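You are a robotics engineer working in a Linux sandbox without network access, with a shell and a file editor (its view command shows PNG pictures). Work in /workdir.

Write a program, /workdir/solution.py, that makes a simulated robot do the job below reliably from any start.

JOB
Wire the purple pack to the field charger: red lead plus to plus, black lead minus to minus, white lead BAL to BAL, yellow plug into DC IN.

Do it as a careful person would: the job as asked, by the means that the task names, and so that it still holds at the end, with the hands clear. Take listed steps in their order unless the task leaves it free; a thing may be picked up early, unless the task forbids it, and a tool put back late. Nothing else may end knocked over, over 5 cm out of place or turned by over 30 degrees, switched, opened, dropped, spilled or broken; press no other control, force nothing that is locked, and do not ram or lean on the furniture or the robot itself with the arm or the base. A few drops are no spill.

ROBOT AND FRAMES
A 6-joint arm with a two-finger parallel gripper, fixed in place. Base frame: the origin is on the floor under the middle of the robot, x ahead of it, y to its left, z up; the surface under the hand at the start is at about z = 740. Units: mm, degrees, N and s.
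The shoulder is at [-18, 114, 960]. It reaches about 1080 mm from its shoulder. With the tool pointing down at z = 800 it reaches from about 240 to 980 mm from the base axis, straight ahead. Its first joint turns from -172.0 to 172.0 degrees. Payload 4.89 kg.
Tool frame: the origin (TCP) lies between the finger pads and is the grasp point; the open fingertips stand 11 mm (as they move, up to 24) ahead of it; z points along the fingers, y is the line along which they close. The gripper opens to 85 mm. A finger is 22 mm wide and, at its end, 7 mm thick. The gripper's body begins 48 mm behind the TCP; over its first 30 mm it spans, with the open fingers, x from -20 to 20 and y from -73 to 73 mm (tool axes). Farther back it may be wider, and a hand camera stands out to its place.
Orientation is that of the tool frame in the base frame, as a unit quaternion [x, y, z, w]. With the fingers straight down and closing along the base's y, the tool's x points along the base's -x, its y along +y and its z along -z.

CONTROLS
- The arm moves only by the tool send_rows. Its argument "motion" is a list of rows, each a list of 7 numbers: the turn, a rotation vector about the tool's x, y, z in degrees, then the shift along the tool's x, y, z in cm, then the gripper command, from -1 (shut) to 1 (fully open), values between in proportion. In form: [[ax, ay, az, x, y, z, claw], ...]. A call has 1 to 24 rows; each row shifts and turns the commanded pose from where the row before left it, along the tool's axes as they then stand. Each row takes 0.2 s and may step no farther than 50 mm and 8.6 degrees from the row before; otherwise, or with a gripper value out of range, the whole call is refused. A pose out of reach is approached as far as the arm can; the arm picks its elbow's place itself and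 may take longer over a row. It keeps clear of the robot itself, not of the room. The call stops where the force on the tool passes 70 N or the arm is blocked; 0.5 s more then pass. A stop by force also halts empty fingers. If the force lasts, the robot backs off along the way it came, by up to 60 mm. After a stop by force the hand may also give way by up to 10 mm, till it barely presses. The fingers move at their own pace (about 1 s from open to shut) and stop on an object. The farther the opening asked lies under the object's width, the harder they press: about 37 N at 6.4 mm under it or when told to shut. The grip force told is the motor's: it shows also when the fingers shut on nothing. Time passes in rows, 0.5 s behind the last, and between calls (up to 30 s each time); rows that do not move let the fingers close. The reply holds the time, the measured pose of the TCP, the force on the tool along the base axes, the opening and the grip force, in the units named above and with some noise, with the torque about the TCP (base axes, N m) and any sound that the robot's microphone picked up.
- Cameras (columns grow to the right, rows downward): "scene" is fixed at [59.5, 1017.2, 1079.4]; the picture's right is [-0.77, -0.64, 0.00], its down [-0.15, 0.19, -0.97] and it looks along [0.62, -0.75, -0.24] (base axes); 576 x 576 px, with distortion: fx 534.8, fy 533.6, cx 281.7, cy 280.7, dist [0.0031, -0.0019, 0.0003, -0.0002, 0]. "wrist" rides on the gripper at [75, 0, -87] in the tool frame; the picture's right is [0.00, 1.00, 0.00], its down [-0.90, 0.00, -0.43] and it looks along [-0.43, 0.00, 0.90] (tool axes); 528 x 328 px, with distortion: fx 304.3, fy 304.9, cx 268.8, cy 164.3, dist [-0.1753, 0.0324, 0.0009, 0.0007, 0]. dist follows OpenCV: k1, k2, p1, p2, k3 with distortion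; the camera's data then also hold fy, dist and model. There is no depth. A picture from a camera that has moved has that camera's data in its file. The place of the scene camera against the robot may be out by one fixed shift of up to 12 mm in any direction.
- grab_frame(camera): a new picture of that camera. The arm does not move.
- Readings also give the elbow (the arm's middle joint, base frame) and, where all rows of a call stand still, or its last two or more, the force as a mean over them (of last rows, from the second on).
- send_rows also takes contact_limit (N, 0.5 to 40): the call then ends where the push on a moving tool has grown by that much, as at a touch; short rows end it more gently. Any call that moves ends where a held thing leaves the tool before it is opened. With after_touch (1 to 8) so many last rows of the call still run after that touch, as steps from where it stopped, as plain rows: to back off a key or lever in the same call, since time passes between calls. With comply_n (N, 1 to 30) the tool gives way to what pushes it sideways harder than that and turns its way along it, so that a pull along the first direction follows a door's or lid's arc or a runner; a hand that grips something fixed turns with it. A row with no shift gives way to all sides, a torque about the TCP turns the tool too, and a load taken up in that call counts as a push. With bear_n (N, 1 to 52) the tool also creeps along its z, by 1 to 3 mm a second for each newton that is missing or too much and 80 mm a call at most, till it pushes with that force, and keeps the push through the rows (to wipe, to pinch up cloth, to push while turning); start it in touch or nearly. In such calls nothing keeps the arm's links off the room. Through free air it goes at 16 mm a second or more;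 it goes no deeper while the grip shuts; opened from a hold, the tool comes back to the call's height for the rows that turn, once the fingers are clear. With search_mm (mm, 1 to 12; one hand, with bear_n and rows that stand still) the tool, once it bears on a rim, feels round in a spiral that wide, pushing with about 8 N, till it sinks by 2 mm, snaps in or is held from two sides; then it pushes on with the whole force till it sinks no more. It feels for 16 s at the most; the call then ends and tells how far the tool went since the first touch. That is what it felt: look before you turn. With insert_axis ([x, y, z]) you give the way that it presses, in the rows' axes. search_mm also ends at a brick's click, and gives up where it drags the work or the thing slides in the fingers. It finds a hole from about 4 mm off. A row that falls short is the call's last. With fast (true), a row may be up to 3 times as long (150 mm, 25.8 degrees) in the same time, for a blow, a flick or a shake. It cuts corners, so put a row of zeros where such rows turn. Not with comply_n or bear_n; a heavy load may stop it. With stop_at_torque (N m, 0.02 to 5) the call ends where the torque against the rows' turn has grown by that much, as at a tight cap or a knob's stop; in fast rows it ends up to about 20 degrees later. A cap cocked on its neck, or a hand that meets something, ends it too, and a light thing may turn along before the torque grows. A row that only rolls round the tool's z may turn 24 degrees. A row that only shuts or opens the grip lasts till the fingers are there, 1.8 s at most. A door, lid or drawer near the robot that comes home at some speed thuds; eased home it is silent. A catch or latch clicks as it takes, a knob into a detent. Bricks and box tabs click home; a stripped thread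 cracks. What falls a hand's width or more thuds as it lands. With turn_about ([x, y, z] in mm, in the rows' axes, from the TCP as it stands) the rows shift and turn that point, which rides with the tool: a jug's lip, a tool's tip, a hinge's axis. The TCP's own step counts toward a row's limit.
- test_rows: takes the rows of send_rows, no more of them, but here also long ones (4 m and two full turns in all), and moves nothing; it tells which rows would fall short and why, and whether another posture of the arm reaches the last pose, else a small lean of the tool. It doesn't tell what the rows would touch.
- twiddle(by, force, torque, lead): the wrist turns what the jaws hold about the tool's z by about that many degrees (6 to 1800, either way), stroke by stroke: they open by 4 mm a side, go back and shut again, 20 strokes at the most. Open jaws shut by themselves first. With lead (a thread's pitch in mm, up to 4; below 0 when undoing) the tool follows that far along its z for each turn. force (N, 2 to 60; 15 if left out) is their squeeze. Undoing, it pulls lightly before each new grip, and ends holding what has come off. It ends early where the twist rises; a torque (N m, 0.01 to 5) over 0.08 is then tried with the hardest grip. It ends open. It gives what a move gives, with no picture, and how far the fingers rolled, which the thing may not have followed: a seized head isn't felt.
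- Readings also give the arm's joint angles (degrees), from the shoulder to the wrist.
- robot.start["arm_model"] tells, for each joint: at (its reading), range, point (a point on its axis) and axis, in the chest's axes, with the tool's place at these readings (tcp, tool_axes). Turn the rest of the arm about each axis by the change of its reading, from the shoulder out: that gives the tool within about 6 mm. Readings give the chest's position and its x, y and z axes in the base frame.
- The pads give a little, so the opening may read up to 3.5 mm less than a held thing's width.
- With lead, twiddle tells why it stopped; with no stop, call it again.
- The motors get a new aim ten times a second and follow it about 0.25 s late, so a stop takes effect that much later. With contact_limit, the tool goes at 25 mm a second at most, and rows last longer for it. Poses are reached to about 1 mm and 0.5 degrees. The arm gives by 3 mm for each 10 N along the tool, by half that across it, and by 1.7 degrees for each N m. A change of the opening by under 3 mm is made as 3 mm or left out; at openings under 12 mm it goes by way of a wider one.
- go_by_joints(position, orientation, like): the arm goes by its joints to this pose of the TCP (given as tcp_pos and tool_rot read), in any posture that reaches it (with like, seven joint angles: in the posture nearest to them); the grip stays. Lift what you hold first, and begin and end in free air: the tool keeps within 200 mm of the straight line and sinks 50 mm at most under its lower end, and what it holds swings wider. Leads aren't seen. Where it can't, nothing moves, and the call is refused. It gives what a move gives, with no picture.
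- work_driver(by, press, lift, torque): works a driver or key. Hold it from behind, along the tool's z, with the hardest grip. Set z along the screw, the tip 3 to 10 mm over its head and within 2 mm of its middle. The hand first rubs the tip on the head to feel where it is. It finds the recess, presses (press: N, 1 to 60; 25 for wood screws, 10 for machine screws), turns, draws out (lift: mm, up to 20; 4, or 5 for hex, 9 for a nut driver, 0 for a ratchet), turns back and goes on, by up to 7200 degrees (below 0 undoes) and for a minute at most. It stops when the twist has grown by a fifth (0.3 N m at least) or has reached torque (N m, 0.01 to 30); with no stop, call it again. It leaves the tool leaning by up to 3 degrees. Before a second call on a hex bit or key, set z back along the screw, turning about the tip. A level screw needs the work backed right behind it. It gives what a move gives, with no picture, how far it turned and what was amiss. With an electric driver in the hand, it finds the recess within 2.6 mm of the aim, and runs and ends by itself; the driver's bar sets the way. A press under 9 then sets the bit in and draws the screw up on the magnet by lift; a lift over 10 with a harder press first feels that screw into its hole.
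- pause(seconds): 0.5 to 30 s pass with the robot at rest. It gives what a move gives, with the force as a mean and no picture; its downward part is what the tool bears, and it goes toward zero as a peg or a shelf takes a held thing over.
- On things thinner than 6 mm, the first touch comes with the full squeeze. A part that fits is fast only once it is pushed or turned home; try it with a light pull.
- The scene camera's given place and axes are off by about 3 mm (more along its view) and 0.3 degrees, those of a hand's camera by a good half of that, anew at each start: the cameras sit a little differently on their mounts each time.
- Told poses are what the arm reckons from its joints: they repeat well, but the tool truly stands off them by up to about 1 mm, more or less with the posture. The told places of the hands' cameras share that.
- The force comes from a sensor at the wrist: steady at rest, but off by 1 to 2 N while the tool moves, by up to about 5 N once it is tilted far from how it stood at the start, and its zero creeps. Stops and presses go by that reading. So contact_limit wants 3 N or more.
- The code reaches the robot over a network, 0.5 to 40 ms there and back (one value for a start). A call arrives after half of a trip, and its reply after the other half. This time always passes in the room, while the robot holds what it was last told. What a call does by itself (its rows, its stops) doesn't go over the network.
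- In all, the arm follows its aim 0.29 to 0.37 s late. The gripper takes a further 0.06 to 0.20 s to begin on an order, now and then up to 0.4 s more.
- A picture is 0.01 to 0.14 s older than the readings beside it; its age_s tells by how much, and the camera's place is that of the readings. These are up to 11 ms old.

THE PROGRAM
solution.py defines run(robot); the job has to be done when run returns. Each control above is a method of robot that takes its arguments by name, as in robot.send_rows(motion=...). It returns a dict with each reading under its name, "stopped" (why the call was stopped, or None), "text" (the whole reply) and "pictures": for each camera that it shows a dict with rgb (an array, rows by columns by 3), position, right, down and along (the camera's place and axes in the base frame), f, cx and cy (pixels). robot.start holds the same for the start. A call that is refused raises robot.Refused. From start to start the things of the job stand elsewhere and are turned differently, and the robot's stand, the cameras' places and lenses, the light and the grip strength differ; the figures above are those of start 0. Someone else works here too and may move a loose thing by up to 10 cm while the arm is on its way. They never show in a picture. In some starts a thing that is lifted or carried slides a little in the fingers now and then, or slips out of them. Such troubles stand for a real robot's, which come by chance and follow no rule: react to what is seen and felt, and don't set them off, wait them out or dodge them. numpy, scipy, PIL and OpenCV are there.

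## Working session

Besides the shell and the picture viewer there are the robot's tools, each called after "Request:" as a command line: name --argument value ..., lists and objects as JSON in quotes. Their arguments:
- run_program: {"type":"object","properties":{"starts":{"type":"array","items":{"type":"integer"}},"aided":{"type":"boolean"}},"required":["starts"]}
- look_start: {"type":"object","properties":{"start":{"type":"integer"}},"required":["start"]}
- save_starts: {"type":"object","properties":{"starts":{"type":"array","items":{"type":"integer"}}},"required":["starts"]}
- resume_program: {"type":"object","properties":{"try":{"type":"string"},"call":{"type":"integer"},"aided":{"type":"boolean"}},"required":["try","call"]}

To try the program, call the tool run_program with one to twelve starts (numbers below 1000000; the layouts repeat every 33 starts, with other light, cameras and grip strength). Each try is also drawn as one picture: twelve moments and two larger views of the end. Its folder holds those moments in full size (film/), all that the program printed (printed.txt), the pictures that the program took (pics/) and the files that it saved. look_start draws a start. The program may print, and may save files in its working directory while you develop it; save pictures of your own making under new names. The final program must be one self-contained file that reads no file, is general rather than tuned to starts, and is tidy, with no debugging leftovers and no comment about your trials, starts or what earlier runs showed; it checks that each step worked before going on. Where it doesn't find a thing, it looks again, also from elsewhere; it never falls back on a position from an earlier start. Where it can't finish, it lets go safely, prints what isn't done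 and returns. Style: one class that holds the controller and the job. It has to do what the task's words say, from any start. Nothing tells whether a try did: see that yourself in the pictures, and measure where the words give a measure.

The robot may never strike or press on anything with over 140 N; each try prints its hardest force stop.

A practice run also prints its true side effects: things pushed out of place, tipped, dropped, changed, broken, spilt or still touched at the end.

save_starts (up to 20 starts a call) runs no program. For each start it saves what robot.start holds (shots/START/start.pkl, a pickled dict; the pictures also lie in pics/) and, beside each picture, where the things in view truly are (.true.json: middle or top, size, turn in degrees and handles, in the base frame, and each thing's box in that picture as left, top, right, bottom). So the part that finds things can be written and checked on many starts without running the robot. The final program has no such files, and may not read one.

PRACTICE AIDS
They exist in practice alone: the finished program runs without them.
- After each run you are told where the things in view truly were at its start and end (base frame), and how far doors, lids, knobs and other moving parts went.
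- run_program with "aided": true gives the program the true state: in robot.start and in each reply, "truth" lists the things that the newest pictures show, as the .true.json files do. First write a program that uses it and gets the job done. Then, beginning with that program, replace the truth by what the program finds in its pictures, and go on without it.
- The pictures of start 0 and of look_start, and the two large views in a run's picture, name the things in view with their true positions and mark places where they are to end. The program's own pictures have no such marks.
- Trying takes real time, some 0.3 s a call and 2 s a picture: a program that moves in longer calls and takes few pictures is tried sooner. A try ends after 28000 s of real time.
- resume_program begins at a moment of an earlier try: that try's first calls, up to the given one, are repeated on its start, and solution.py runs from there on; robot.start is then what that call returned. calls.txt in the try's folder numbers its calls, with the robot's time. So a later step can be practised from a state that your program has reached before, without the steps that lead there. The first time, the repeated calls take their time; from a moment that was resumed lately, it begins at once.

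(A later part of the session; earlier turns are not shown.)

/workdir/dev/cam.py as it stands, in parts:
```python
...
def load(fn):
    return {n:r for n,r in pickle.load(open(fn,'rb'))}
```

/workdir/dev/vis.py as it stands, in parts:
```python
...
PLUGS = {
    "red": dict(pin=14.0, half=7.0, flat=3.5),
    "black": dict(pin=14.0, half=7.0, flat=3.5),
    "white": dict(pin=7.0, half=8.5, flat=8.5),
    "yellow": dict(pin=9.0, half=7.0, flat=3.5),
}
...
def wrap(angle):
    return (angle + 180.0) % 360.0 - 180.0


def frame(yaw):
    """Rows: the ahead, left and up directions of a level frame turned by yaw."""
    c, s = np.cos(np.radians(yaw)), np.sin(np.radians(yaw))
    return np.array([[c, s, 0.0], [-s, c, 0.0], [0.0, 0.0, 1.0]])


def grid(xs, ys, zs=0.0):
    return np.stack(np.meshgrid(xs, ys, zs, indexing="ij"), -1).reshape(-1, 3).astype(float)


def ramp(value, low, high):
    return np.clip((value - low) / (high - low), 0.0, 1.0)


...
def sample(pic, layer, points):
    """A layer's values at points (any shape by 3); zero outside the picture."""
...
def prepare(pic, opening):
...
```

```bash
cd /workdir; ls; ls dev runs; cat dev/vis.py
```

```text
dev
pics
runs
shots
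solution.py
start0
dev:
abase.py
aided1.py
base.py
cam.py
logm.py
m.png
m_w0.png
m_w1.png
m_w2.png
mont.py
t1.py
t2.py
t3.py
t4.py
t5.py
t6.py
t7.py
tr.py
vis.py

runs:
003_start0
004_start0
005_start0
006_start0
007_start0
008_start0
009_start0
010_start0
011_start0
import cv2
import numpy as np
from scipy.spatial.transform import Rotation

UP = np.array([0.0, 0.0, 1.0])

# Devices. Their frame: origin on the bench under the middle of the socket face, x into the
# device, y to the left. A coloured label lies on the top, straight above each socket.
DEVICES = {
    "pack": dict(body="purple", top=51.0, half=76.0,
                 sockets=dict(white=-42.0, black=0.0, red=42.0)),
    "charger": dict(body="blue", top=60.0, half=84.0,
                    sockets=dict(white=-60.0, black=-20.0, red=20.0, yellow=60.0)),
}
LABEL_X, LABEL_HALF = 13.2, (10.0, 17.0)
SOCKET_Z = 32.0

# Plugs. Their frame: origin in the middle of the body, x towards the pin.
PLUGS = {
    "red": dict(pin=14.0, half=7.0, flat=3.5),
    "black": dict(pin=14.0, half=7.0, flat=3.5),
    "white": dict(pin=7.0, half=8.5, flat=8.5),
    "yellow": dict(pin=9.0, half=7.0, flat=3.5),
}
BODY_HALF, PLUG_RADIUS, CORD_RADIUS = 14.0, 6.0, 2.0
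MAT_RGB = np.array([74.0, 112.0, 92.0])


def wrap(angle):
    return (angle + 180.0) % 360.0 - 180.0


def frame(yaw):
    """Rows: the ahead, left and up directions of a level frame turned by yaw."""
    c, s = np.cos(np.radians(yaw)), np.sin(np.radians(yaw))
    return np.array([[c, s, 0.0], [-s, c, 0.0], [0.0, 0.0, 1.0]])


def grid(xs, ys, zs=0.0):
    return np.stack(np.meshgrid(xs, ys, zs, indexing="ij"), -1).reshape(-1, 3).astype(float)


def ramp(value, low, high):
    return np.clip((value - low) / (high - low), 0.0, 1.0)


def colour_layers(rgb):
    """How much each pixel looks like each colour of the job, after balancing on the green mat."""
    img = cv2.GaussianBlur(rgb.astype(np.float32), (0, 0), 0.7)
    r, g, b = cv2.split(img)
    mat = (g > 1.2 * r) & (g > 1.03 * b) & (g > 40)
    if mat.sum() > 3000:
        img *= (MAT_RGB / np.percentile(img[mat], 60, axis=0)).astype(np.float32)
    r, g, b = cv2.split(img)
    top, low = img.max(2), img.min(2)
    amber = (np.minimum(r, g) - b) / (top + 15)
    layers = {
        "red": ramp((r - np.maximum(g, b)) / (r + 15), 0.15, 0.40) * ramp(amber, 0.30, 0.18),
        "yellow": ramp(amber, 0.28, 0.44) * ramp(r / (g + 1), 0.85, 1.0) * ramp(top, 50, 90),
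        "gold": ramp(amber, 0.15, 0.35) * ramp(r / (g + 1), 0.80, 1.05),
        "white": ramp(low, 95, 150) * ramp((top - low) / (top + 1), 0.28, 0.16),
        "purple": ramp((np.minimum(r, b) - g) / (b + 15), 0.02, 0.12) * ramp(b / (r + 1), 0.95, 1.1),
        "blue": ramp((b - r) / (b + 15), 0.20, 0.35) * ramp(b / (g + 1), 1.0, 1.12),
    }
    grey = ramp((top - low) / (top + 25), 0.22, 0.10) * ramp(top, 125, 90)
    surround = cv2.morphologyEx(top, cv2.MORPH_CLOSE, np.ones((11, 11), np.uint8))
    dark_line = ramp(1 - top / (surround + 1), 0.25, 0.45)
    fringe = cv2.dilate(np.maximum(layers["red"], layers["white"]), np.ones((5, 5), np.uint8))
    layers["black"] = np.maximum(grey, dark_line) * (1 - fringe)
    return layers


def project(pic, points):
    """Pixel columns and rows of points of the base frame."""
    q = (points - pic["position"]) @ pic["axes"].T
    depth = np.maximum(q[..., 2], 1.0)
    x, y = np.clip(q[..., 0] / depth, -1.6, 1.6), np.clip(q[..., 1] / depth, -1.6, 1.6)
    k1, k2, p1, p2, k3 = pic["dist"]
    rr = x * x + y * y
    gain = 1 + rr * (k1 + rr * (k2 + rr * k3))
    u = pic["cx"] + pic["f"] * (x * gain + 2 * p1 * x * y + p2 * (rr + 2 * x * x))
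    v = pic["cy"] + pic["fy"] * (y * gain + p1 * (rr + 2 * y * y) + 2 * p2 * x * y)
    return u.astype(np.float32), v.astype(np.float32)


def unproject(pic, u, v, z):
    """The point at height z that a pixel shows."""
    lens = np.array([[pic["f"], 0, pic["cx"]], [0, pic["fy"], pic["cy"]], [0, 0, 1]])
    x, y = cv2.undistortPoints(np.array([[[u, v]]], float), lens, pic["dist"]).ravel()
    ray = np.array([x, y, 1.0]) @ pic["axes"]
    return pic["position"] + ray * (z - pic["position"][2]) / min(ray[2], -1e-3)


def sample(pic, layer, points):
    """A layer's values at points (any shape by 3); zero outside the picture."""
    u, v = project(pic, np.reshape(points, (-1, 3)))
    spare = -len(u) % 1024
    u, v = (np.pad(w, (0, spare)).reshape(-1, 1024) for w in (u, v))
    values = cv2.remap(pic["layers"][layer], u, v, cv2.INTER_LINEAR).ravel()
    return values[:len(values) - spare].reshape(np.shape(points)[:-1])


def best_pose(pic, model, centre, yaws, reach, step):
    """Slides and turns a model over a picture; gives the best (score, centre, yaw).

    model(yaw) lists (layer, points, weight): the score sums each weight times the mean of the
    layer at the points."""
    steps = np.arange(-reach, reach + step / 2, step)
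    best = (-np.inf, centre, 0.0)
    for yaw in yaws:
        axes = frame(yaw)
        places = centre + grid(steps, steps) @ axes
        score = sum(weight * sample(pic, layer, places[:, None] + points @ axes).mean(1)
                    for layer, points, weight in model(yaw))
        i = int(np.argmax(score))
        if score[i] > best[0]:
            best = (float(score[i]), places[i], float(wrap(yaw)))
    return best


def refine_pose(pic, model, centre, yaw, step, turn, rounds):
    for _ in range(rounds):
        score, centre, yaw = best_pose(pic, model, centre, yaw + turn * np.arange(-2, 3), 2 * step, step)
        step, turn = step / 2, turn / 2
    return score, centre, yaw


def device_model(name, margin):
    """The label borders and the body colour on a device's top."""
    device = DEVICES[name]
    (hx, hy), z = LABEL_HALF, device["top"]
    labels = {c: y for c, y in device["sockets"].items() if c != "black"}

    def border(y, out):
        return np.vstack([grid([-hx - out, hx + out], np.linspace(-12, 12, 5)),
                          grid(np.linspace(-5, 5, 3), [-hy - out, hy + out])]) + [LABEL_X, y, z]

    parts = []
    for colour, y in labels.items():
        parts += [(colour, border(y, -margin), 0.8 / len(labels)), (colour, border(y, margin), -0.8 / len(labels))]
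    parts.append((device["body"], grid([26.5], np.linspace(-60, 60, 9), [z]), 0.2))
    return lambda yaw: parts


def plug_model(pic, colour, centre):
    """A plug's outline as this camera sees it near that place."""
    plug = PLUGS[colour]
    sight = centre - pic["position"]
    margin = max(0.8, 1.3 * np.linalg.norm(sight) / pic["f"])

    def model(yaw):
        along, across, _ = np.abs(frame(yaw) @ sight / sight[2])
        half = max(plug["half"], plug["flat"] + PLUG_RADIUS * across)
        end = BODY_HALF + PLUG_RADIUS * along * plug["flat"] / plug["half"]
        sides = np.linspace(-11, 11, 7)
        shoulder = [-(half + 4.0) / 2 - 0.5, (half + 4.0) / 2 + 0.5]
        tip = BODY_HALF + plug["pin"]
        parts = [(colour, grid(sides, [-half + margin, 0, half - margin]), 0.55),
                 (colour, grid(sides, [-half - margin, half + margin]), -0.45),
                 (colour, grid([-end + margin, end - margin], shoulder), 0.25),
                 (colour, grid([-end - margin - 0.5, end + margin + 0.5], shoulder), -0.25),
                 (colour, grid(np.linspace(-34, -18, 6), [0]), 0.2),
                 (colour, grid(np.linspace(-30, -20, 3), [-6.5, 6.5]), -0.15),
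                 (colour, grid(tip + np.linspace(3, 9, 3), [-2, 0, 2]), -0.2)]
        if colour in ("red", "black"):
            parts.append(("gold", grid(np.linspace(end + 4, tip - 2, 4), [0]), 0.25))
            parts.append(("gold", grid(np.linspace(end + 4, tip - 2, 4), [-5, 5]), -0.15))
        return parts

    return model


def blobs(layer, size, count):
    """Pixels at the strongest patches of a layer that are about size pixels wide or more."""
    heat = cv2.GaussianBlur(layer, (0, 0), size / 3)
    found = []
    for _ in range(count):
        _, peak, _, place = cv2.minMaxLoc(heat)
        if peak < 0.3:
            break
        found.append(place)
        cv2.circle(heat, place, int(2 * size), 0.0, -1)
    return found


def prepare(pic, opening):
    pic = dict(pic)
    pic["position"] = np.array(pic["position"], float)
    pic["axes"] = np.array([pic["right"], pic["down"], pic["along"]], float)
    pic["dist"] = np.array(pic["dist"], float)
    rows, cols = np.indices(pic["rgb"].shape[:2])
    side = np.abs(cols - pic["cx"])
    if opening > 70:
        hand = (side > 90) & (rows > 199 + np.clip(side - 130, 0, 60))
    else:
        hand = rows > 184 + np.clip(side - 55, 0, 60)
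    seen = (~hand).astype(np.float32)
    pic["layers"] = {name: layer * seen for name, layer in colour_layers(pic["rgb"]).items()}
    pic["layers"]["seen"] = seen
    return pic
```

```bash
cd /workdir; cat dev/aided1.py; cat dev/logm.py; cat dev/cam.py; cat dev/t7.py; cat dev/t6.py
```

```text
import numpy as np, cv2, pickle
from scipy.spatial.transform import Rotation as Rot
def tool(yaw=0.0, tilt=0.0):
    return Rot.from_euler('z', yaw, degrees=True) * Rot.from_euler('y', 180 - tilt, degrees=True)
def hv(yaw): return np.array([np.cos(np.radians(yaw)),np.sin(np.radians(yaw)),0])
def wrap(a): return (a+180)%360-180
class A:
    def __init__(s,r):
        s.r=r; s.last=r.start; s.cp=s.p; s.cR=s.R; s.claw=1.; s.log=[]; s.yaw=0; s.tilt=0
    @property
    def p(s): return np.array(s.last['tcp_pos'], float)
    @property
    def R(s): return Rot.from_quat(s.last['tool_rot'])
    def st(a,tag):
        l=a.last
        print(tag, l['time_s'], l['tcp_pos'], 'F', l['force'], 'w', l['gripper_width'], (l['stopped'] or '')[:110], [x for x in l['text'].split('\n') if x.split(':')[0] not in ('time_s','tcp_pos','tool_rot','force','moment','gripper_width','grasp_force','joint angles','elbow','chest position','chest axes','mean force') and not x.startswith(('joints allow','stopped in'))])
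    def go(s,p,yaw=None,tilt=0,step=40,**kw):
        yaw=s.yaw if yaw is None else yaw; p=np.array(p,float)
        n=int(max(1,np.ceil(np.linalg.norm(p-s.cp)/step),np.ceil(np.hypot(yaw-s.yaw,tilt-s.tilt)/8)))
        rows=[]; P,R=s.cp,s.cR
        for i in range(1,n+1):
            P2=s.cp+(p-s.cp)*i/n; R2=tool(s.yaw+(yaw-s.yaw)*i/n,s.tilt+(tilt-s.tilt)*i/n)
            rows.append([*map(float,np.degrees((R.inv()*R2).as_rotvec())),*map(float,R.inv().apply(P2-P)/10),s.claw]); P,R=P2,R2
        for i in range(0,n,24):
            s.last=s.r.send_rows(motion=rows[i:i+24],**kw)
            if s.last['stopped']: break
        if s.last['stopped']:
            s.cp=s.p; s.cR=s.R
            if not kw: s.st('STOP')
        else:
            s.cp,s.cR=P,R
            if np.linalg.norm(s.p-p)>1.6 and not kw: s.st(f'off {np.round(s.p-p,1)}')
        s.yaw,s.tilt=yaw,tilt
    def grip(s,w):
        s.claw=float(np.clip(w/42.5-1,-1,1)); s.last=s.r.send_rows(motion=[[0,0,0,0,0,0,s.claw]])
    def snap(s,name):
        r={**s.last,**s.r.grab_frame(camera='wrist')}; s.log.append((name,r)); return r
    def view(s,name,target,dist,yaw,tilt,down=0.0):
        R=tool(yaw,tilt); along=R.apply([-0.43,0,0.9])+down*R.apply([-0.9,0,-0.43]); along/=np.linalg.norm(along)
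        s.go(np.array(target)-along*dist-R.apply([75,0,-87]),yaw,tilt); return s.snap(name)
def run(robot):
    a=A(robot)
    try: job(a)
    finally: pickle.dump(a.log,open('log.pkl','wb'))
def job(a):
    a.go([*a.cp[:2],1100])
    pack=None
    for az in (20,45,-10):
        r=a.view('scan',hv(az)*720+[0,0,740],480,az,-5,-0.1)
        pk=[t for t in r['truth'] if 'pack' in t['name']]
        if pk: pack=pk[0]; break
    if not pack: print('no pack'); return
    hy=wrap(pack['yaw']+90); h=hv(hy); l=hv(hy+90); o=np.array([*pack['centre'][:2],772])-23.5*h
    print(pack)
    a.view('pack',o,190,hy,18,-0.1); a.view('chg',o+194.7*l,200,hy,18,-0.1)
    S={'red':[42,214.7],'black':[0,174.7],'white':[-42,134.7],'yellow':[254.7]}
    PIN={'red':14,'black':14,'white':7,'yellow':9}
    for col in S:
        todo=list(S[col])
        while todo:
            a.grip(85)
            r=a.view('over '+col,o-150*h+115*l-[0,0,30],400,hy,-15,-0.15)
            P=[t for t in r['truth'] if t['name']==col+' plug' and t['centre'][2]<765]
            print(col,[(t['centre'],t['yaw'],t['tilt']) for t in P])
            if not P: print('NOT SEEN'); break
            if len(todo)==2 and len(P)==2:
                P.sort(key=lambda t:np.dot(t['centre'],l))
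                d=[np.linalg.norm(o+todo[i]*l-P[i]['centre']) for i in (0,1)]
                i=int(np.argmin([np.linalg.norm(o+todo[i]*l-P[1-i]['centre']) for i in (0,1)]))
                t=P[i]; sy=todo.pop(i)
            else: t=P[0]; sy=todo.pop(0)
            yaw=wrap(t['yaw']+90); c=np.array(t['centre']); 
            a.claw=30/42.5-1
            a.go([*(c+15*hv(yaw))[:2],815],yaw); r=a.snap('near '+col)
            P=[t for t in r['truth'] if t['name']==col+' plug' and t['centre'][2]<765]
            if not P: print('MOVED'); todo.append(sy); continue
            t=min(P,key=lambda t:np.linalg.norm(t['centre']-c)); print('  near',t['centre'],t['yaw'],t['tilt'],t['size'],t['foot_top_z'])
            yaw=wrap(t['yaw']+90); c=np.array(t['centre'])
            g=c+hv(yaw)*(-(36+PIN[col])/2+22-2)
            a.claw=(28 if col=='white' else 25)/42.5-1
            a.go([*g[:2],790],yaw); a.snap('above '+col)
            a.go([*g[:2],765],yaw,step=4,contact_limit=5); a.st('  down')
            zg=a.p[2]; a.grip(0); a.st('  grip'); a.snap('held '+col)
            a.go([*g[:2],815],yaw,step=15)
            pre=o+sy*l-h*(16+PIN[col]+8); pre[2]=zg+26
            a.go([*(pre-10*h)[:2],815],hy,step=20); a.go(pre,hy,step=15); a.st('  pre'); r=a.snap('pre '+col)
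            print('  ',[(t['centre'],t['yaw'],t['tilt']) for t in r['truth'] if t['name']==col+' plug'])
            a.go(pre+h*(8+PIN[col]-3),hy,step=2,contact_limit=5); a.st(f'  touch {np.dot(a.p-pre,h)-8:.1f}')
            a.last=a.r.send_rows(motion=[[0,0,0,0,0,0,-1]]*3,bear_n=18,search_mm=6,insert_axis=[-1,0,0]); a.cp=a.p;a.cR=a.R
            a.st(f'  search {np.dot(a.p-pre,h)-8:.1f} {np.dot(a.p-pre,l):.1f} {a.p[2]-pre[2]:.1f}')
            a.grip(26); a.go(a.cp+[0,0,35]-5*h); r=a.snap('done '+col)
            print('  ',[(t['centre'],t['yaw'],t['tilt']) for t in r['truth'] if t['name']==col+' plug'])
    a.grip(85); a.view('end',o-60*h+115*l,300,hy,0,-0.15)
import sys,pickle,numpy as np,cv2
fn=sys.argv[1]; sel=sys.argv[2].split(',') if len(sys.argv)>2 and sys.argv[2]!='all' else None
sc=float(sys.argv[3]) if len(sys.argv)>3 else 1.5; nc=int(sys.argv[4]) if len(sys.argv)>4 else 2
ims=[]
for k,(n,r) in enumerate(pickle.load(open(fn,'rb'))):
    if sel and n not in sel and str(k) not in sel: continue
    if 'wrist' not in r['pictures']: continue
    im=cv2.resize(r['pictures']['wrist']['rgb'][...,::-1],None,fx=sc,fy=sc,interpolation=cv2.INTER_CUBIC)
    cv2.putText(im,f'{k} {n}',(5,20),0,.7,(0,0,255),2); ims.append(im)
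while len(ims)%nc: ims.append(np.zeros_like(ims[0]))
cv2.imwrite('dev/m.png',np.vstack([np.hstack(ims[i:i+nc]) for i in range(0,len(ims),nc)]))
import numpy as np, cv2, pickle
class Cam:
    def __init__(s, pic):
        s.rgb=pic['rgb']; s.pos=np.array(pic['position'],float)
        M=np.array([pic['right'],pic['down'],pic['along']],float)
        u,_,vt=np.linalg.svd(M); s.M=u@vt
        s.K=np.array([[pic['f'],0,pic['cx']],[0,pic.get('fy',pic['f']),pic['cy']],[0,0,1]],float)
        s.d=np.array(pic.get('dist',[0]*5),float)
    def proj(s,P):
        q=(np.asarray(P,float)-s.pos)@s.M.T
        x=q[...,0]/q[...,2]; y=q[...,1]/q[...,2]; r=x*x+y*y
        k1,k2,p1,p2,k3=s.d; g=1+r*(k1+r*(k2+r*k3))
        u=x*g+2*p1*x*y+p2*(r+2*x*x); v=y*g+p1*(r+2*y*y)+2*p2*x*y
        return np.stack([u*s.K[0,0]+s.K[0,2],v*s.K[1,1]+s.K[1,2]],-1)
    def ray(s,uv):
        n=cv2.undistortPointsIter(np.array(uv,float).reshape(-1,1,2),s.K,s.d,None,None,(3,40,1e-9)).reshape(-1,2)
        d=np.c_[n,np.ones(len(n))]@s.M
        return d/np.linalg.norm(d,axis=1,keepdims=True)
    def plane(s,o,a,b,ra,rb,res):
        A,B=np.meshgrid(np.arange(ra[0],ra[1],res),np.arange(rb[0],rb[1],res))
        P=np.array(o,float)+A[...,None]*np.array(a,float)+B[...,None]*np.array(b,float)
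        uv=s.proj(P).astype(np.float32)
        return cv2.remap(s.rgb,uv[...,0],uv[...,1],cv2.INTER_CUBIC)
def tri(cams,uvs):
    A=np.zeros((3,3));b=np.zeros(3)
    for c,uv in zip(cams,uvs):
        d=c.ray(uv)[0]; Q=np.eye(3)-np.outer(d,d); A+=Q; b+=Q@c.pos
    p=np.linalg.solve(A,b)
    return p,[np.round(c.proj(p)-uv,2) for c,uv in zip(cams,uvs)]
def load(fn):
    return {n:r for n,r in pickle.load(open(fn,'rb'))}
import sys; sys.path.insert(0,'dev')
from vis import *
import pickle,time,json
def find_dev(pic,name):
    d=DEVICES[name]; best=(0,None,None)
    for u,v in blobs(pic['layers'][d['body']],14,3):
        c=unproject(pic,u,v,740+d['top']); c[2]=740
        r=best_pose(pic,device_model(name,4),c,np.arange(-90,91,5),100,4)
        if r[0]>best[0]: best=r
    if best[1] is None: return best
    return refine_pose(pic,device_model(name,2),best[1],best[2],1.5,1.5,3)
def find_plugs(pic,col):
    out=[]
    size=13*pic['f']/(pic['position'][2]-746)
    for u,v in blobs(pic['layers'][col],size,12):
        c=unproject(pic,u,v,746); m=plug_model(pic,col,c)
        s,c,y=best_pose(pic,m,c,np.arange(0,360,10),9,1.5)
        if s>0.3: out.append(refine_pose(pic,m,c,y,1,3,3))
    return sorted(out,key=lambda t:-t[0])
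def cmp(pic,truth):
    for col in PLUGS:
        T=[t for t in truth if t['name']==col+' plug']
        o=[]
        for s,c,y in find_plugs(pic,col):
            txt=f'FALSE({s:.2f} @{c[0]:.0f},{c[1]:.0f})'
            for t in T:
                yy=t['yaw']+90; b=np.array(t['centre'])+frame(yy)[0]*(22-(36+PLUGS[col]['pin'])/2)
                e=frame(yy)@(c-b)
                if np.hypot(*e[:2])<(10 if b[2]<765 else 30): txt=f'[{s:.2f} {e[0]:.1f} {e[1]:.1f} {wrap(y-yy):.0f}{" S" if b[2]>765 else ""}]'; t['hit']=1
            o.append(txt)
        for t in T:
            u,v=project(pic,np.array(t['centre'],float))
            if not t.get('hit') and t['centre'][2]<765 and sample(pic,'seen',np.array(t['centre'],float)+grid([-25,25],[-12,12])).min()>.9: o.append(f'MISS{t["centre"]}')
        print('  ',col[0],*o,end='')
    print()
if __name__=='__main__':
    log=pickle.load(open('runs/006_start0/log.pkl','rb'))
    for n,r in log:
        if n.split()[0] not in ('scan','pack','chg','over','near'): continue
        pic=prepare(r['pictures']['wrist'],r['gripper_width']); t=time.time()
        if n.split()[0] in ('scan','pack','chg'):
            for d in DEVICES:
                s,c,y=find_dev(pic,d); print(n,d,round(s,2),None if c is None else np.round(c,1),y,round(time.time()-t,1))
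        print(n,end=''); cmp(pic,r['truth'])
    for i in range(0,33,2):
        s=pickle.load(open(f'shots/{i}/start.pkl','rb')); pic=prepare(s['pictures']['wrist'],85)
        print(i,[(round(s,2),None if c is None else np.round(c[:2]).tolist(),y) for s,c,y in (find_dev(pic,d) for d in DEVICES)]); cmp(pic,json.load(open(f'shots/{i}/pics/000_wrist.true.json'))['things'])
import sys; sys.path.insert(0,'dev')
from vis import *
import pickle,time,json
def viz(pic):
    L=pic['layers']; col=dict(red=(255,0,0),yellow=(255,255,0),white=(255,255,255),black=(0,200,255),purple=(200,0,255),blue=(0,0,255),gold=(90,60,0))
    return np.clip(sum(L[k][...,None]*np.array(c) for k,c in col.items())+(1-L['seen'])[...,None]*40,0,255).astype(np.uint8)
if __name__=='__main__':
    log=pickle.load(open('runs/006_start0/log.pkl','rb'))
    ims=[]
    for i in (0,1,2,21,22,28):
        n,r=log[i]; ims.append(viz(prepare(r['pictures']['wrist'],r['gripper_width'])))
    for i in (2,5,14,15,27,29):
        s=pickle.load(open(f'shots/{i}/start.pkl','rb')); ims.append(viz(prepare(s['pictures']['wrist'],85)))
    cv2.imwrite('dev/m.png',np.vstack([np.hstack(ims[i:i+3]) for i in range(0,len(ims),3)])[...,::-1])
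```

```bash
cd /workdir; python3 dev/logm.py runs/006_start0/log.pkl 0,1,2,3,4,5,6,7,8,21,22,28 1.0 3; python3 -c "
import pickle
L=pickle.load(open('runs/006_start0/log.pkl','rb'))
print([(i,n) for i,(n,r) in enumerate(L)])
print(L[4][1]['truth'])
print(L[4][1]['text'])
print({k:v for k,v in L[4][1]['pictures']['wrist'].items() if k!='rgb'})
"
```

```text
[(0, 'scan'), (1, 'pack'), (2, 'chg'), (3, 'over red'), (4, 'near red'), (5, 'above red'), (6, 'held red'), (7, 'pre red'), (8, 'done red'), (9, 'over red'), (10, 'near red'), (11, 'above red'), (12, 'held red'), (13, 'pre red'), (14, 'done red'), (15, 'over black'), (16, 'near black'), (17, 'above black'), (18, 'held black'), (19, 'pre black'), (20, 'done black'), (21, 'over black'), (22, 'near black'), (23, 'above black'), (24, 'held black'), (25, 'pre black'), (26, 'done black'), (27, 'over white'), (28, 'near white'), (29, 'above white'), (30, 'held white'), (31, 'pre white'), (32, 'done white'), (33, 'over white'), (34, 'near white'), (35, 'above white'), (36, 'held white'), (37, 'pre white'), (38, 'done white'), (39, 'over yellow'), (40, 'near yellow'), (41, 'above yellow'), (42, 'held yellow'), (43, 'pre yellow'), (44, 'done yellow'), (45, 'end')]
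[{'name': 'white lead', 'centre': [553.0, 494.0, 742.0], 'corners': [[515.0, 536.0, 742.0], [519.0, 452.0, 742.0], [627.0, 440.0, 746.0], [629.0, 544.0, 746.0]], 'top_z': 746.0}, {'name': 'white plug', 'centre': [650.0, 544.0, 746.0], 'size': [17.0, 12.0, 43.0], 'yaw': -91.0, 'tilt': 90, 'foot_top_z': [740.0, 752.0]}, {'name': 'white plug', 'centre': [648.0, 440.0, 746.0], 'size': [17.0, 12.0, 43.0], 'yaw': -91.0, 'tilt': 90, 'foot_top_z': [740.0, 752.0]}, {'name': 'red lead', 'centre': [484.0, 381.0, 743.0], 'corners': [[435.0, 405.0, 742.0], [452.0, 337.0, 742.0], [572.0, 352.0, 746.0], [542.0, 451.0, 748.0]], 'top_z': 748.0}, {'name': 'red plug', 'centre': [565.0, 458.0, 747.0], 'size': [14.0, 12.0, 50.0], 'yaw': -74.0, 'tilt': 87, 'foot_top_z': [739.0, 754.0]}, {'name': 'red plug', 'centre': [595.0, 359.0, 746.0], 'size': [14.0, 12.0, 50.0], 'yaw': -74.0, 'tilt': 90, 'foot_top_z': [740.0, 752.0]}, {'name': 'black lead', 'centre': [522.0, 267.0, 742.0], 'corners': [[478.0, 235.0, 742.0], [580.0, 196.0, 746.0], [608.0, 296.0, 746.0], [496.0, 317.0, 742.0]], 'top_z': 746.0}, {'name': 'black plug', 'centre': [631.0, 289.0, 746.0], 'size': [14.0, 12.0, 50.0], 'yaw': -106.0, 'tilt': 90, 'foot_top_z': [740.0, 752.0]}, {'name': 'black plug', 'centre': [603.0, 189.0, 746.0], 'size': [14.0, 12.0, 50.0], 'yaw': -106.0, 'tilt': 90, 'foot_top_z': [740.0, 752.0]}, {'name': 'yellow supply lead', 'centre': [574.0, 689.0, 743.0], 'corners': [[504.0, 708.0, 742.0], [503.0, 657.0, 742.0], [697.0, 690.0, 755.0], [697.0, 690.0, 755.0]], 'top_z': 755.0}, {'name': 'yellow plug', 'centre': [626.0, 645.0, 746.0], 'size': [14.0, 12.0, 45.0], 'yaw': -87.0, 'tilt': 90, 'foot_top_z': [740.0, 752.0]}, {'name': 'purple hard-case pack', 'centre': [722.0, 325.0, 767.0], 'size': [139.0, 47.0, 47.0],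 'yaw': -90.0, 'tilt': 0, 'foot_top_z': [744.0, 791.0]}, {'name': 'green receiver battery', 'centre': [608.0, 0.0, 755.0], 'size': [56.0, 30.0, 30.0], 'yaw': -6.0, 'tilt': 0, 'foot_top_z': [740.0, 770.0]}, {'name': 'orange receiver', 'centre': [508.0, 0.0, 748.0], 'size': [46.0, 28.0, 17.0], 'yaw': -170.0, 'tilt': 0, 'foot_top_z': [740.0, 757.0]}, {'name': 'yellow battery keeper', 'centre': [403.0, -5.0, 744.0], 'size': [16.0, 74.0, 9.0], 'yaw': -96.0, 'tilt': 0, 'foot_top_z': [740.0, 749.0]}]
taken
{'position': array([537.1, 341.5, 903. ]), 'right': array([-0.2763,  0.9611, -0.0026]), 'down': array([0.8665, 0.2502, 0.4319]), 'along': array([ 0.4157,  0.1171, -0.9019]), 'f': 304.3, 'cx': 268.8, 'cy': 164.3, 'fy': 304.9, 'dist': array([-0.1753,  0.0324,  0.0009,  0.0007,  0.    ]), 'model': 'radial', 'age_s': 0.018}
```

View /workdir/dev/m.png

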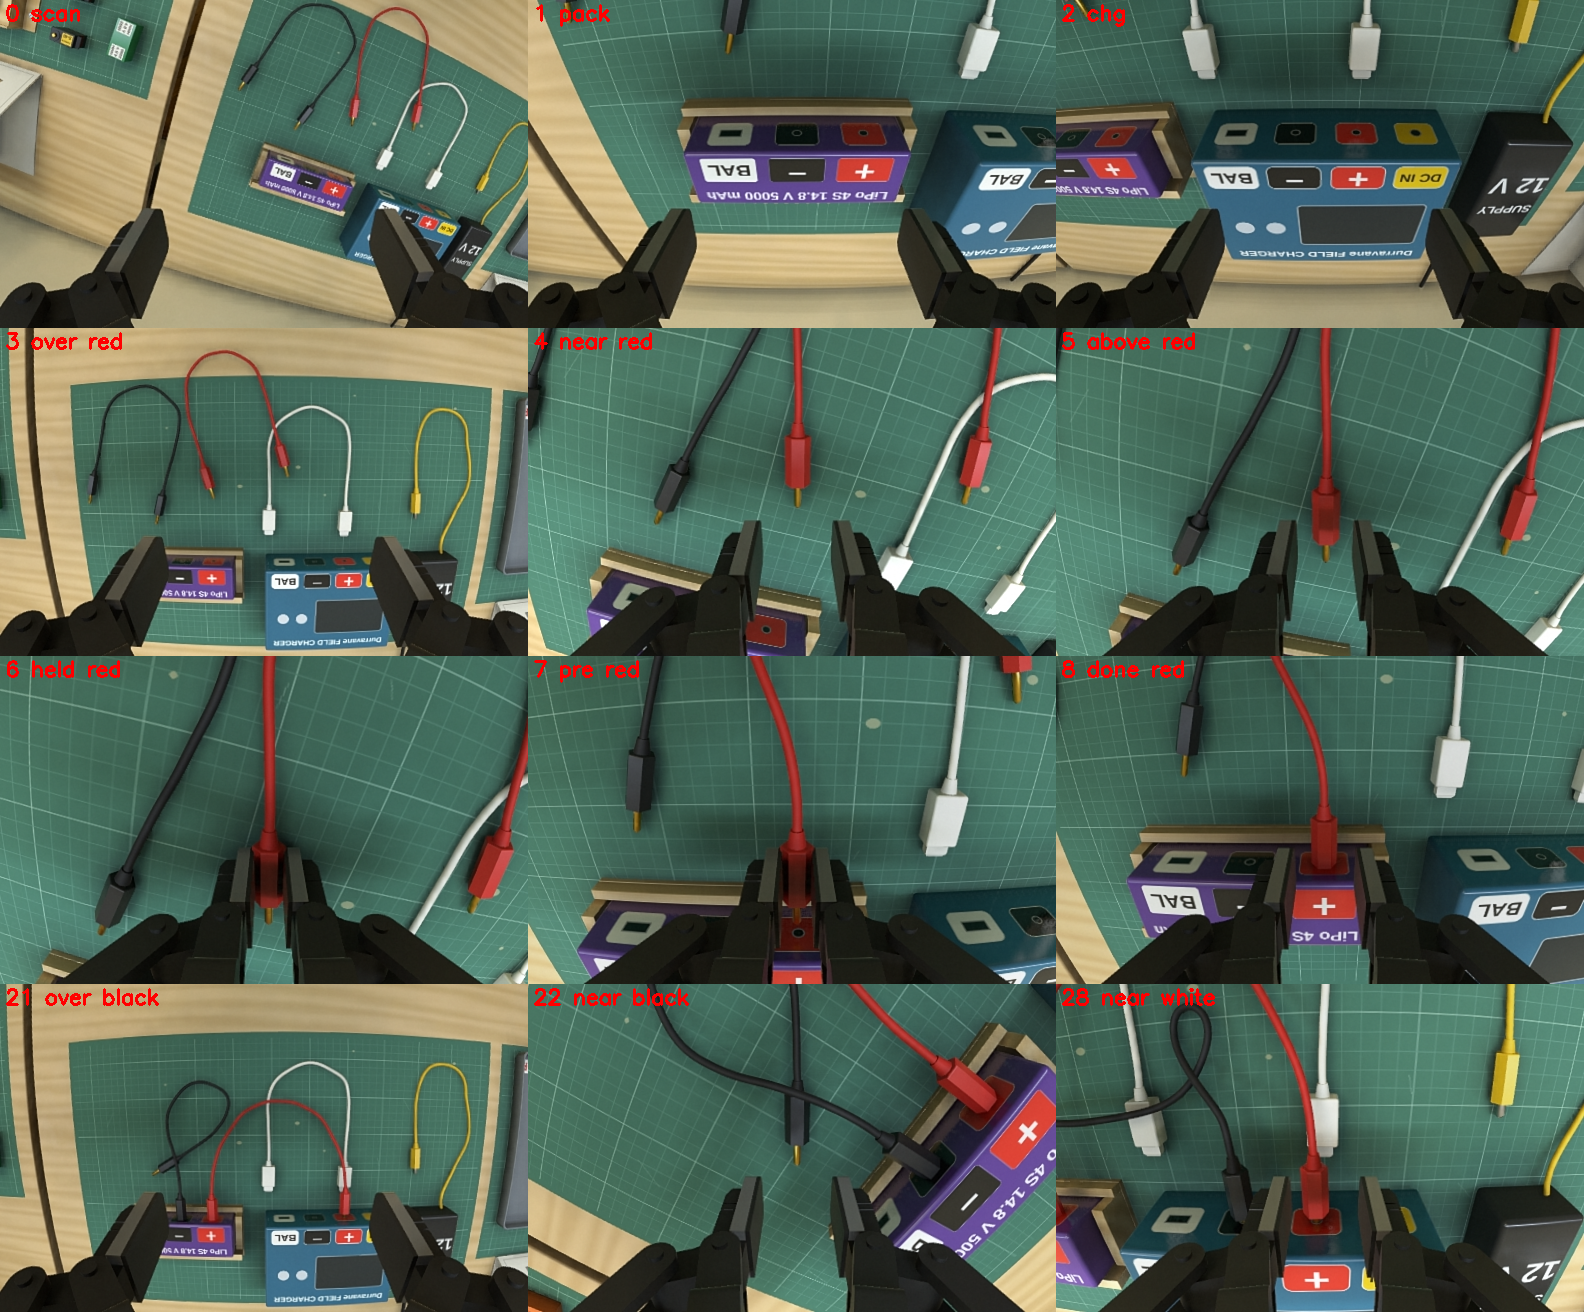

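```bash
cd /workdir; cat > dev/t8.py <<'E'
import sys; sys.path.insert(0,'dev')
from vis import *
import pickle,json
for i in range(33):
    s=pickle.load(open(f'shots/{i}/start.pkl','rb'))
    T=[]
    for c in ('wrist','scene'):
        for t in json.load(open(f'shots/{i}/pics/000_{c}.true.json'))['things']:
            if not any(t['name']==u['name'] and t.get('centre')==u.get('centre') for u in T): T.append(t)
    pk=[t for t in T if 'pack' in t['name'] and 'purple' in t['name']]
    p=np.array(s['tcp_pos']); az=np.degrees(np.arctan2(p[1],p[0]))
    line=f'{i:2d} az{az:4.0f} r{np.hypot(*p[:2]):4.0f}'
    if pk:
        y=wrap(pk[0]['yaw']+90); F=frame(y); o=np.array(pk[0]['centre'])-23.5*F[0]; m=o+115*F[1]
        line+=f' mid az{np.degrees(np.arctan2(m[1],m[0])):4.0f} r{np.hypot(*m[:2]):4.0f} h{y:3.0f} |'
        for col in PLUGS:
            line+=' '+col[0].upper()
            for t in T:
                if t['name']==col+' plug':
                    e=F@(np.array(t['centre'])-o); line+=f'({e[0]:.0f},{e[1]:.0f},{wrap(t["yaw"]+90-y):.0f})'
    else:
        P=np.array([t['centre'] for t in T if t['name'].endswith(' plug')]); 
        if len(P): m=P.mean(0); line+=f' plugs az{np.degrees(np.arctan2(m[1],m[0])):4.0f} n{len(P)}'
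    print(line)
E
python3 dev/t8.py
```

```text
 0 az  45 r 554 plugs az  34 n7
 1 az  14 r 560 plugs az  36 n7
 2 az  31 r 611 mid az  32 r 826 h  0 | R(-100,130,-9)(-116,25,-8) B(-88,-26,10)(-70,-128,10) W(-150,173,17)(-124,75,15) Y(-130,362,3)
 3 az  64 r 593 plugs az  35 n7
 4 az  10 r 637 mid az  23 r 867 h  0 | R(-98,127,-15)(-130,28,-16) B(-84,-47,29)(-34,-138,29) W(-174,203,32)(-94,69,3) Y(-68,350,-7)
 5 az  18 r 561 mid az  32 r 826 h  0 | R(-138,111,20)(-110,21,23) B(-72,-36,-5)(-82,-140,-5) W(-72,174,-7)(-86,71,-7) Y(-68,371,1)
 6 az  37 r 568 mid az  30 r 868 h  0 | R(-100,141,8)(-86,38,8) B(-106,-29,-4)(-112,-133,-4) W(-148,178,-5)(-158,74,-5) Y(-56,319,6)
 7 az  56 r 438 plugs az  32 n7
 8 az  21 r 581 mid az  32 r 826 h  0 | R(-132,127,28)(-84,35,28) B(-104,-53,28)(-54,-144,28) W(-158,280,0)(-158,176,0) Y(-100,315,7)
 9 az  70 r 461 plugs az  30 n7
10 az -32 r 506 plugs az  -1 n7
11 az   7 r 560 plugs az  35 n7
12 az  35 r 453 mid az  32 r 825 h  0 | R(-106,133,6)(-96,30,5) B(-94,-25,-2)(-98,-129,-2) W(-76,198,0)(-74,94,0) Y(-116,373,4)
13 az  18 r 560 mid az  38 r 855 h 45 | R(-82,134,-13)(-97,32,-13) B(-97,-39,37)(-35,-122,37) W(-136,284,30)(-84,194,27) Y(-60,368,7)
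14 az  52 r 631 plugs az  42 n7
15 az   8 r 560 plugs az  39 n7
16 az  67 r 587 plugs az  38 n7
17 az  62 r 468 plugs az  40 n7
18 az -26 r 442 plugs az  -1 n7
19 az  71 r 450 plugs az  32 n7
20 az  -6 r 474 plugs az  38 n7
21 az  55 r 642 plugs az  33 n7
22 az  66 r 569 plugs az  37 n7
23 az  69 r 474 plugs az  33 n7
24 az  57 r 598 plugs az  24 n7
25 az  76 r 443 plugs az  38 n7
26 az -41 r 596 plugs az  -1 n7
27 az -10 r 571 plugs az  33 n7
28 az  34 r 458 plugs az  27 n7
29 az  29 r 600 mid az  32 r 826 h  0 | R(-150,131,29)(-100,40,29) B(-90,-5,12)(-70,-107,12) W(-72,285,10)(-54,182,10) Y(-74,331,1)
30 az  64 r 626 plugs az  34 n7
31 az  23 r 561 mid az  30 r 868 h  0 | R(-110,19,-4)(-148,-101,-18) B(-104,-39,15)(-72,-144,17) W(-116,158,-4)(-124,54,-4) Y(-96,360,-1)
32 az  30 r 604 plugs az  -4 n7
```

View /workdir/start0/pics/000_scene.png

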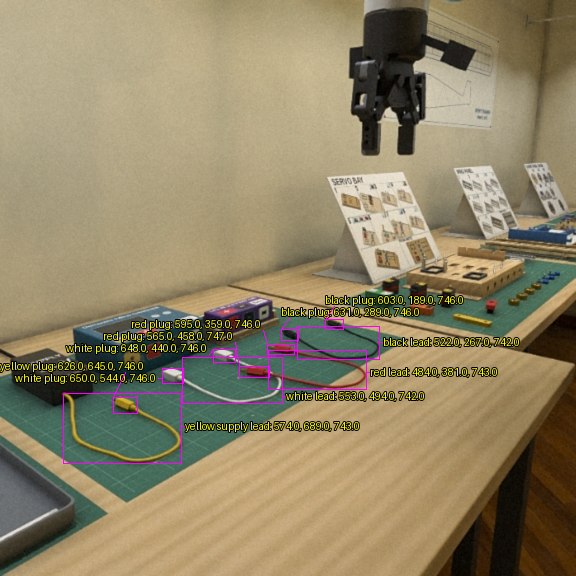

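```bash
cd /workdir; cat > dev/t9.py <<'E'
import sys; sys.path.insert(0,'dev')
from vis import *
import pickle,json
def side_offset(r,opening):
    pic=prepare(r['pictures']['wrist'],opening)
    img=cv2.GaussianBlur(pic['rgb'].astype(np.float32),(0,0),0.7).max(2)
    R=Rotation.from_quat(r['tool_rot']); p=np.array(r['tcp_pos'])
    pic['layers']['lum']=img
    base=np.median(sample(pic,'lum',p+R.apply(grid([11],[-opening/2-14,opening/2+14],np.arange(-30,-10.)))))
    pic['layers']['dark']=ramp(img,base+55,base+15).astype(np.float32)
    pts=grid([-11,0,11],opening/2+np.arange(-4,22,.5),np.arange(-15,16.,1))
    S=np.arange(-5,5.01,.1)
    e=[np.abs(sample(pic,'dark',p+R.apply(pts+[0,s,0]))-sample(pic,'dark',p+R.apply(pts*[1,-1,1]+[0,s,0]))).mean() for s in S]
    return round(S[np.argmin(e)],1),round(min(e)/np.median(e),2),round(base)
log=pickle.load(open('runs/006_start0/log.pkl','rb'))
for w in ('scan','pack','chg','over','near','above','held','pre','done'):
    print(w,[side_offset(r,r['gripper_width'])[:2] for n,r in log if n.split()[0]==w])
print([side_offset(pickle.load(open(f'shots/{i}/start.pkl','rb')),85) for i in range(33)])
E
python3 dev/t9.py | sed 's/np.float64//g; s/np.float32//g; s/[()]//g'
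```

```text
scan [-0.5, 0.79]
pack [0.8, 0.83]
chg [1.2, 0.76]
over [0.2, 0.77, 0.5, 0.73, 0.4, 0.79, 0.4, 0.78, 0.2, 0.79, 1.1, 0.77, 0.6, 0.8]
near [-0.8, 0.11, -0.4, 0.07, -1.0, 0.14, -0.9, 0.31, -1.0, 0.37, -0.7, 0.23, -0.5, 0.44]
above [-0.8, 0.05, -0.2, 0.08, -0.8, 0.07, -0.8, 0.33, -0.8, 0.41, -0.5, 0.21, -1.0, 0.1]
held [-0.8, 0.07, -0.3, 0.11, -1.0, 0.1, -0.6, 0.43, -1.1, 0.63, -0.5, 0.21, -1.1, 0.07]
pre [-0.7, 0.17, -1.1, 0.1, -1.0, 0.29, -1.1, 0.36, -1.1, 0.65, -1.0, 0.55, -1.0, 0.47]
done [-1.0, 0.28, -0.9, 0.22, -0.7, 0.16, -1.1, 0.24, -0.5, 0.3, -0.8, 0.42, -1.0, 0.34]
[5.0, 0.59, 180, -1.6, 0.65, 123, -4.9, 0.94, 192, -2.0, 0.63, 114, -1.6, 0.9, 136, -0.2, 0.91, 131, 0.2, 0.52, 37, -1.0, 0.29, 136, -1.0, 0.86, 155, -0.3, 0.23, 126, 0.2, 0.88, 110, -5.0, 0.61, 212, -5.0, 0.71, 98, -0.8, 0.91, 177, -0.7, 0.73, 121, 5.0, 0.83, 176, -0.3, 0.29, 115, -2.2, 0.87, 128, -5.0, 0.57, 131, -5.0, 0.0, 240, -0.9, 0.83, 119, -2.8, 0.77, 108, -1.1, 0.44, 102, -0.4, 0.93, 182, 1.8, 0.65, 100, 0.6, 0.41, 143, 5.0, 0.81, 139, 1.5, 0.92, 204, 5.0, 0.85, 94, -0.0, 0.95, 231, 0.2, 0.4, 114, -0.1, 0.92, 112, 3.8, 0.94, 98]
```

```bash
cd /workdir; cat > dev/t10.py <<'E'
import sys; sys.path.insert(0,'dev')
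from vis import *
import pickle,json
np.set_printoptions(precision=3,suppress=True,linewidth=200)
def mount(r):
    pic=r['pictures']['wrist']; R=Rotation.from_quat(r['tool_rot']); p=np.array(r['tcp_pos'])
    return np.r_[R.inv().apply(pic['position']-p),R.inv().apply(pic['along']),R.inv().apply(pic['right']),pic['f'],pic['cx'],pic['cy'],pic['dist'][0]]
log=pickle.load(open('runs/006_start0/log.pkl','rb'))
for i in (3,4,5,6,9,10,11,12,16,17): print(log[i][0].ljust(12),mount(log[i][1])[:9])
M=np.array([mount(pickle.load(open(f'shots/{i}/start.pkl','rb'))) for i in range(33)])
print(M.min(0)); print(M.max(0))
print({tuple(pickle.load(open(f'shots/{i}/start.pkl','rb'))['tool_rot']) for i in range(33)})
print({pickle.load(open(f'shots/{i}/start.pkl','rb'))['pictures']['wrist']['rgb'].shape for i in range(33)})
E
python3 dev/t10.py
```

```text
over red     [ 75.538  -0.645 -87.698  -0.431  -0.001   0.902  -0.001   1.      0.001]
near red     [ 76.122  -0.739 -87.078  -0.432  -0.      0.902   0.001   1.      0.001]
above red    [ 75.729  -0.723 -87.728  -0.431  -0.      0.902   0.001   1.      0.   ]
held red     [ 76.315  -0.684 -87.478  -0.432  -0.      0.902   0.001   1.      0.001]
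over red     [ 76.068  -0.749 -87.349  -0.432  -0.001   0.902   0.001   1.      0.001]
near red     [ 76.087  -0.368 -87.34   -0.43    0.001   0.903   0.001   1.      0.   ]
above red    [ 76.012  -0.158 -87.44   -0.431   0.001   0.902   0.001   1.     -0.   ]
held red     [ 76.317  -0.228 -87.2    -0.432   0.      0.902   0.001   1.      0.   ]
near black   [ 75.431  -0.861 -86.962  -0.433  -0.001   0.902   0.001   1.      0.002]
above black  [ 75.385  -0.843 -87.631  -0.431   0.001   0.902   0.001   1.     -0.   ]
[ 73.6    -1.3   -87.748  -0.432  -0.003   0.902  -0.002   1.     -0.002 304.3   268.8   164.3    -0.175]
[ 76.8     1.3   -87.1    -0.428   0.002   0.904   0.002   1.      0.002 304.3   268.8   164.3    -0.175]
{(0.0, 1.0, 0.001, 0.0), (0.0, 1.0, 0.0, -0.001), (0.0, 1.0, 0.0, 0.0), (0.001, 1.0, 0.0, 0.001), (0.001, 1.0, -0.001, -0.001), (-0.001, 1.0, 0.0, -0.001), (-0.001, 1.0, -0.001, 0.001), (0.001, 1.0, 0.001, -0.001), (0.0, 1.0, 0.0, 0.001), (0.0, 1.0, -0.001, -0.001), (0.0, 1.0, -0.001, 0.0), (-0.001, 1.0, 0.0, 0.001), (-0.001, 1.0, 0.0, 0.002)}
{(328, 528, 3)}
```

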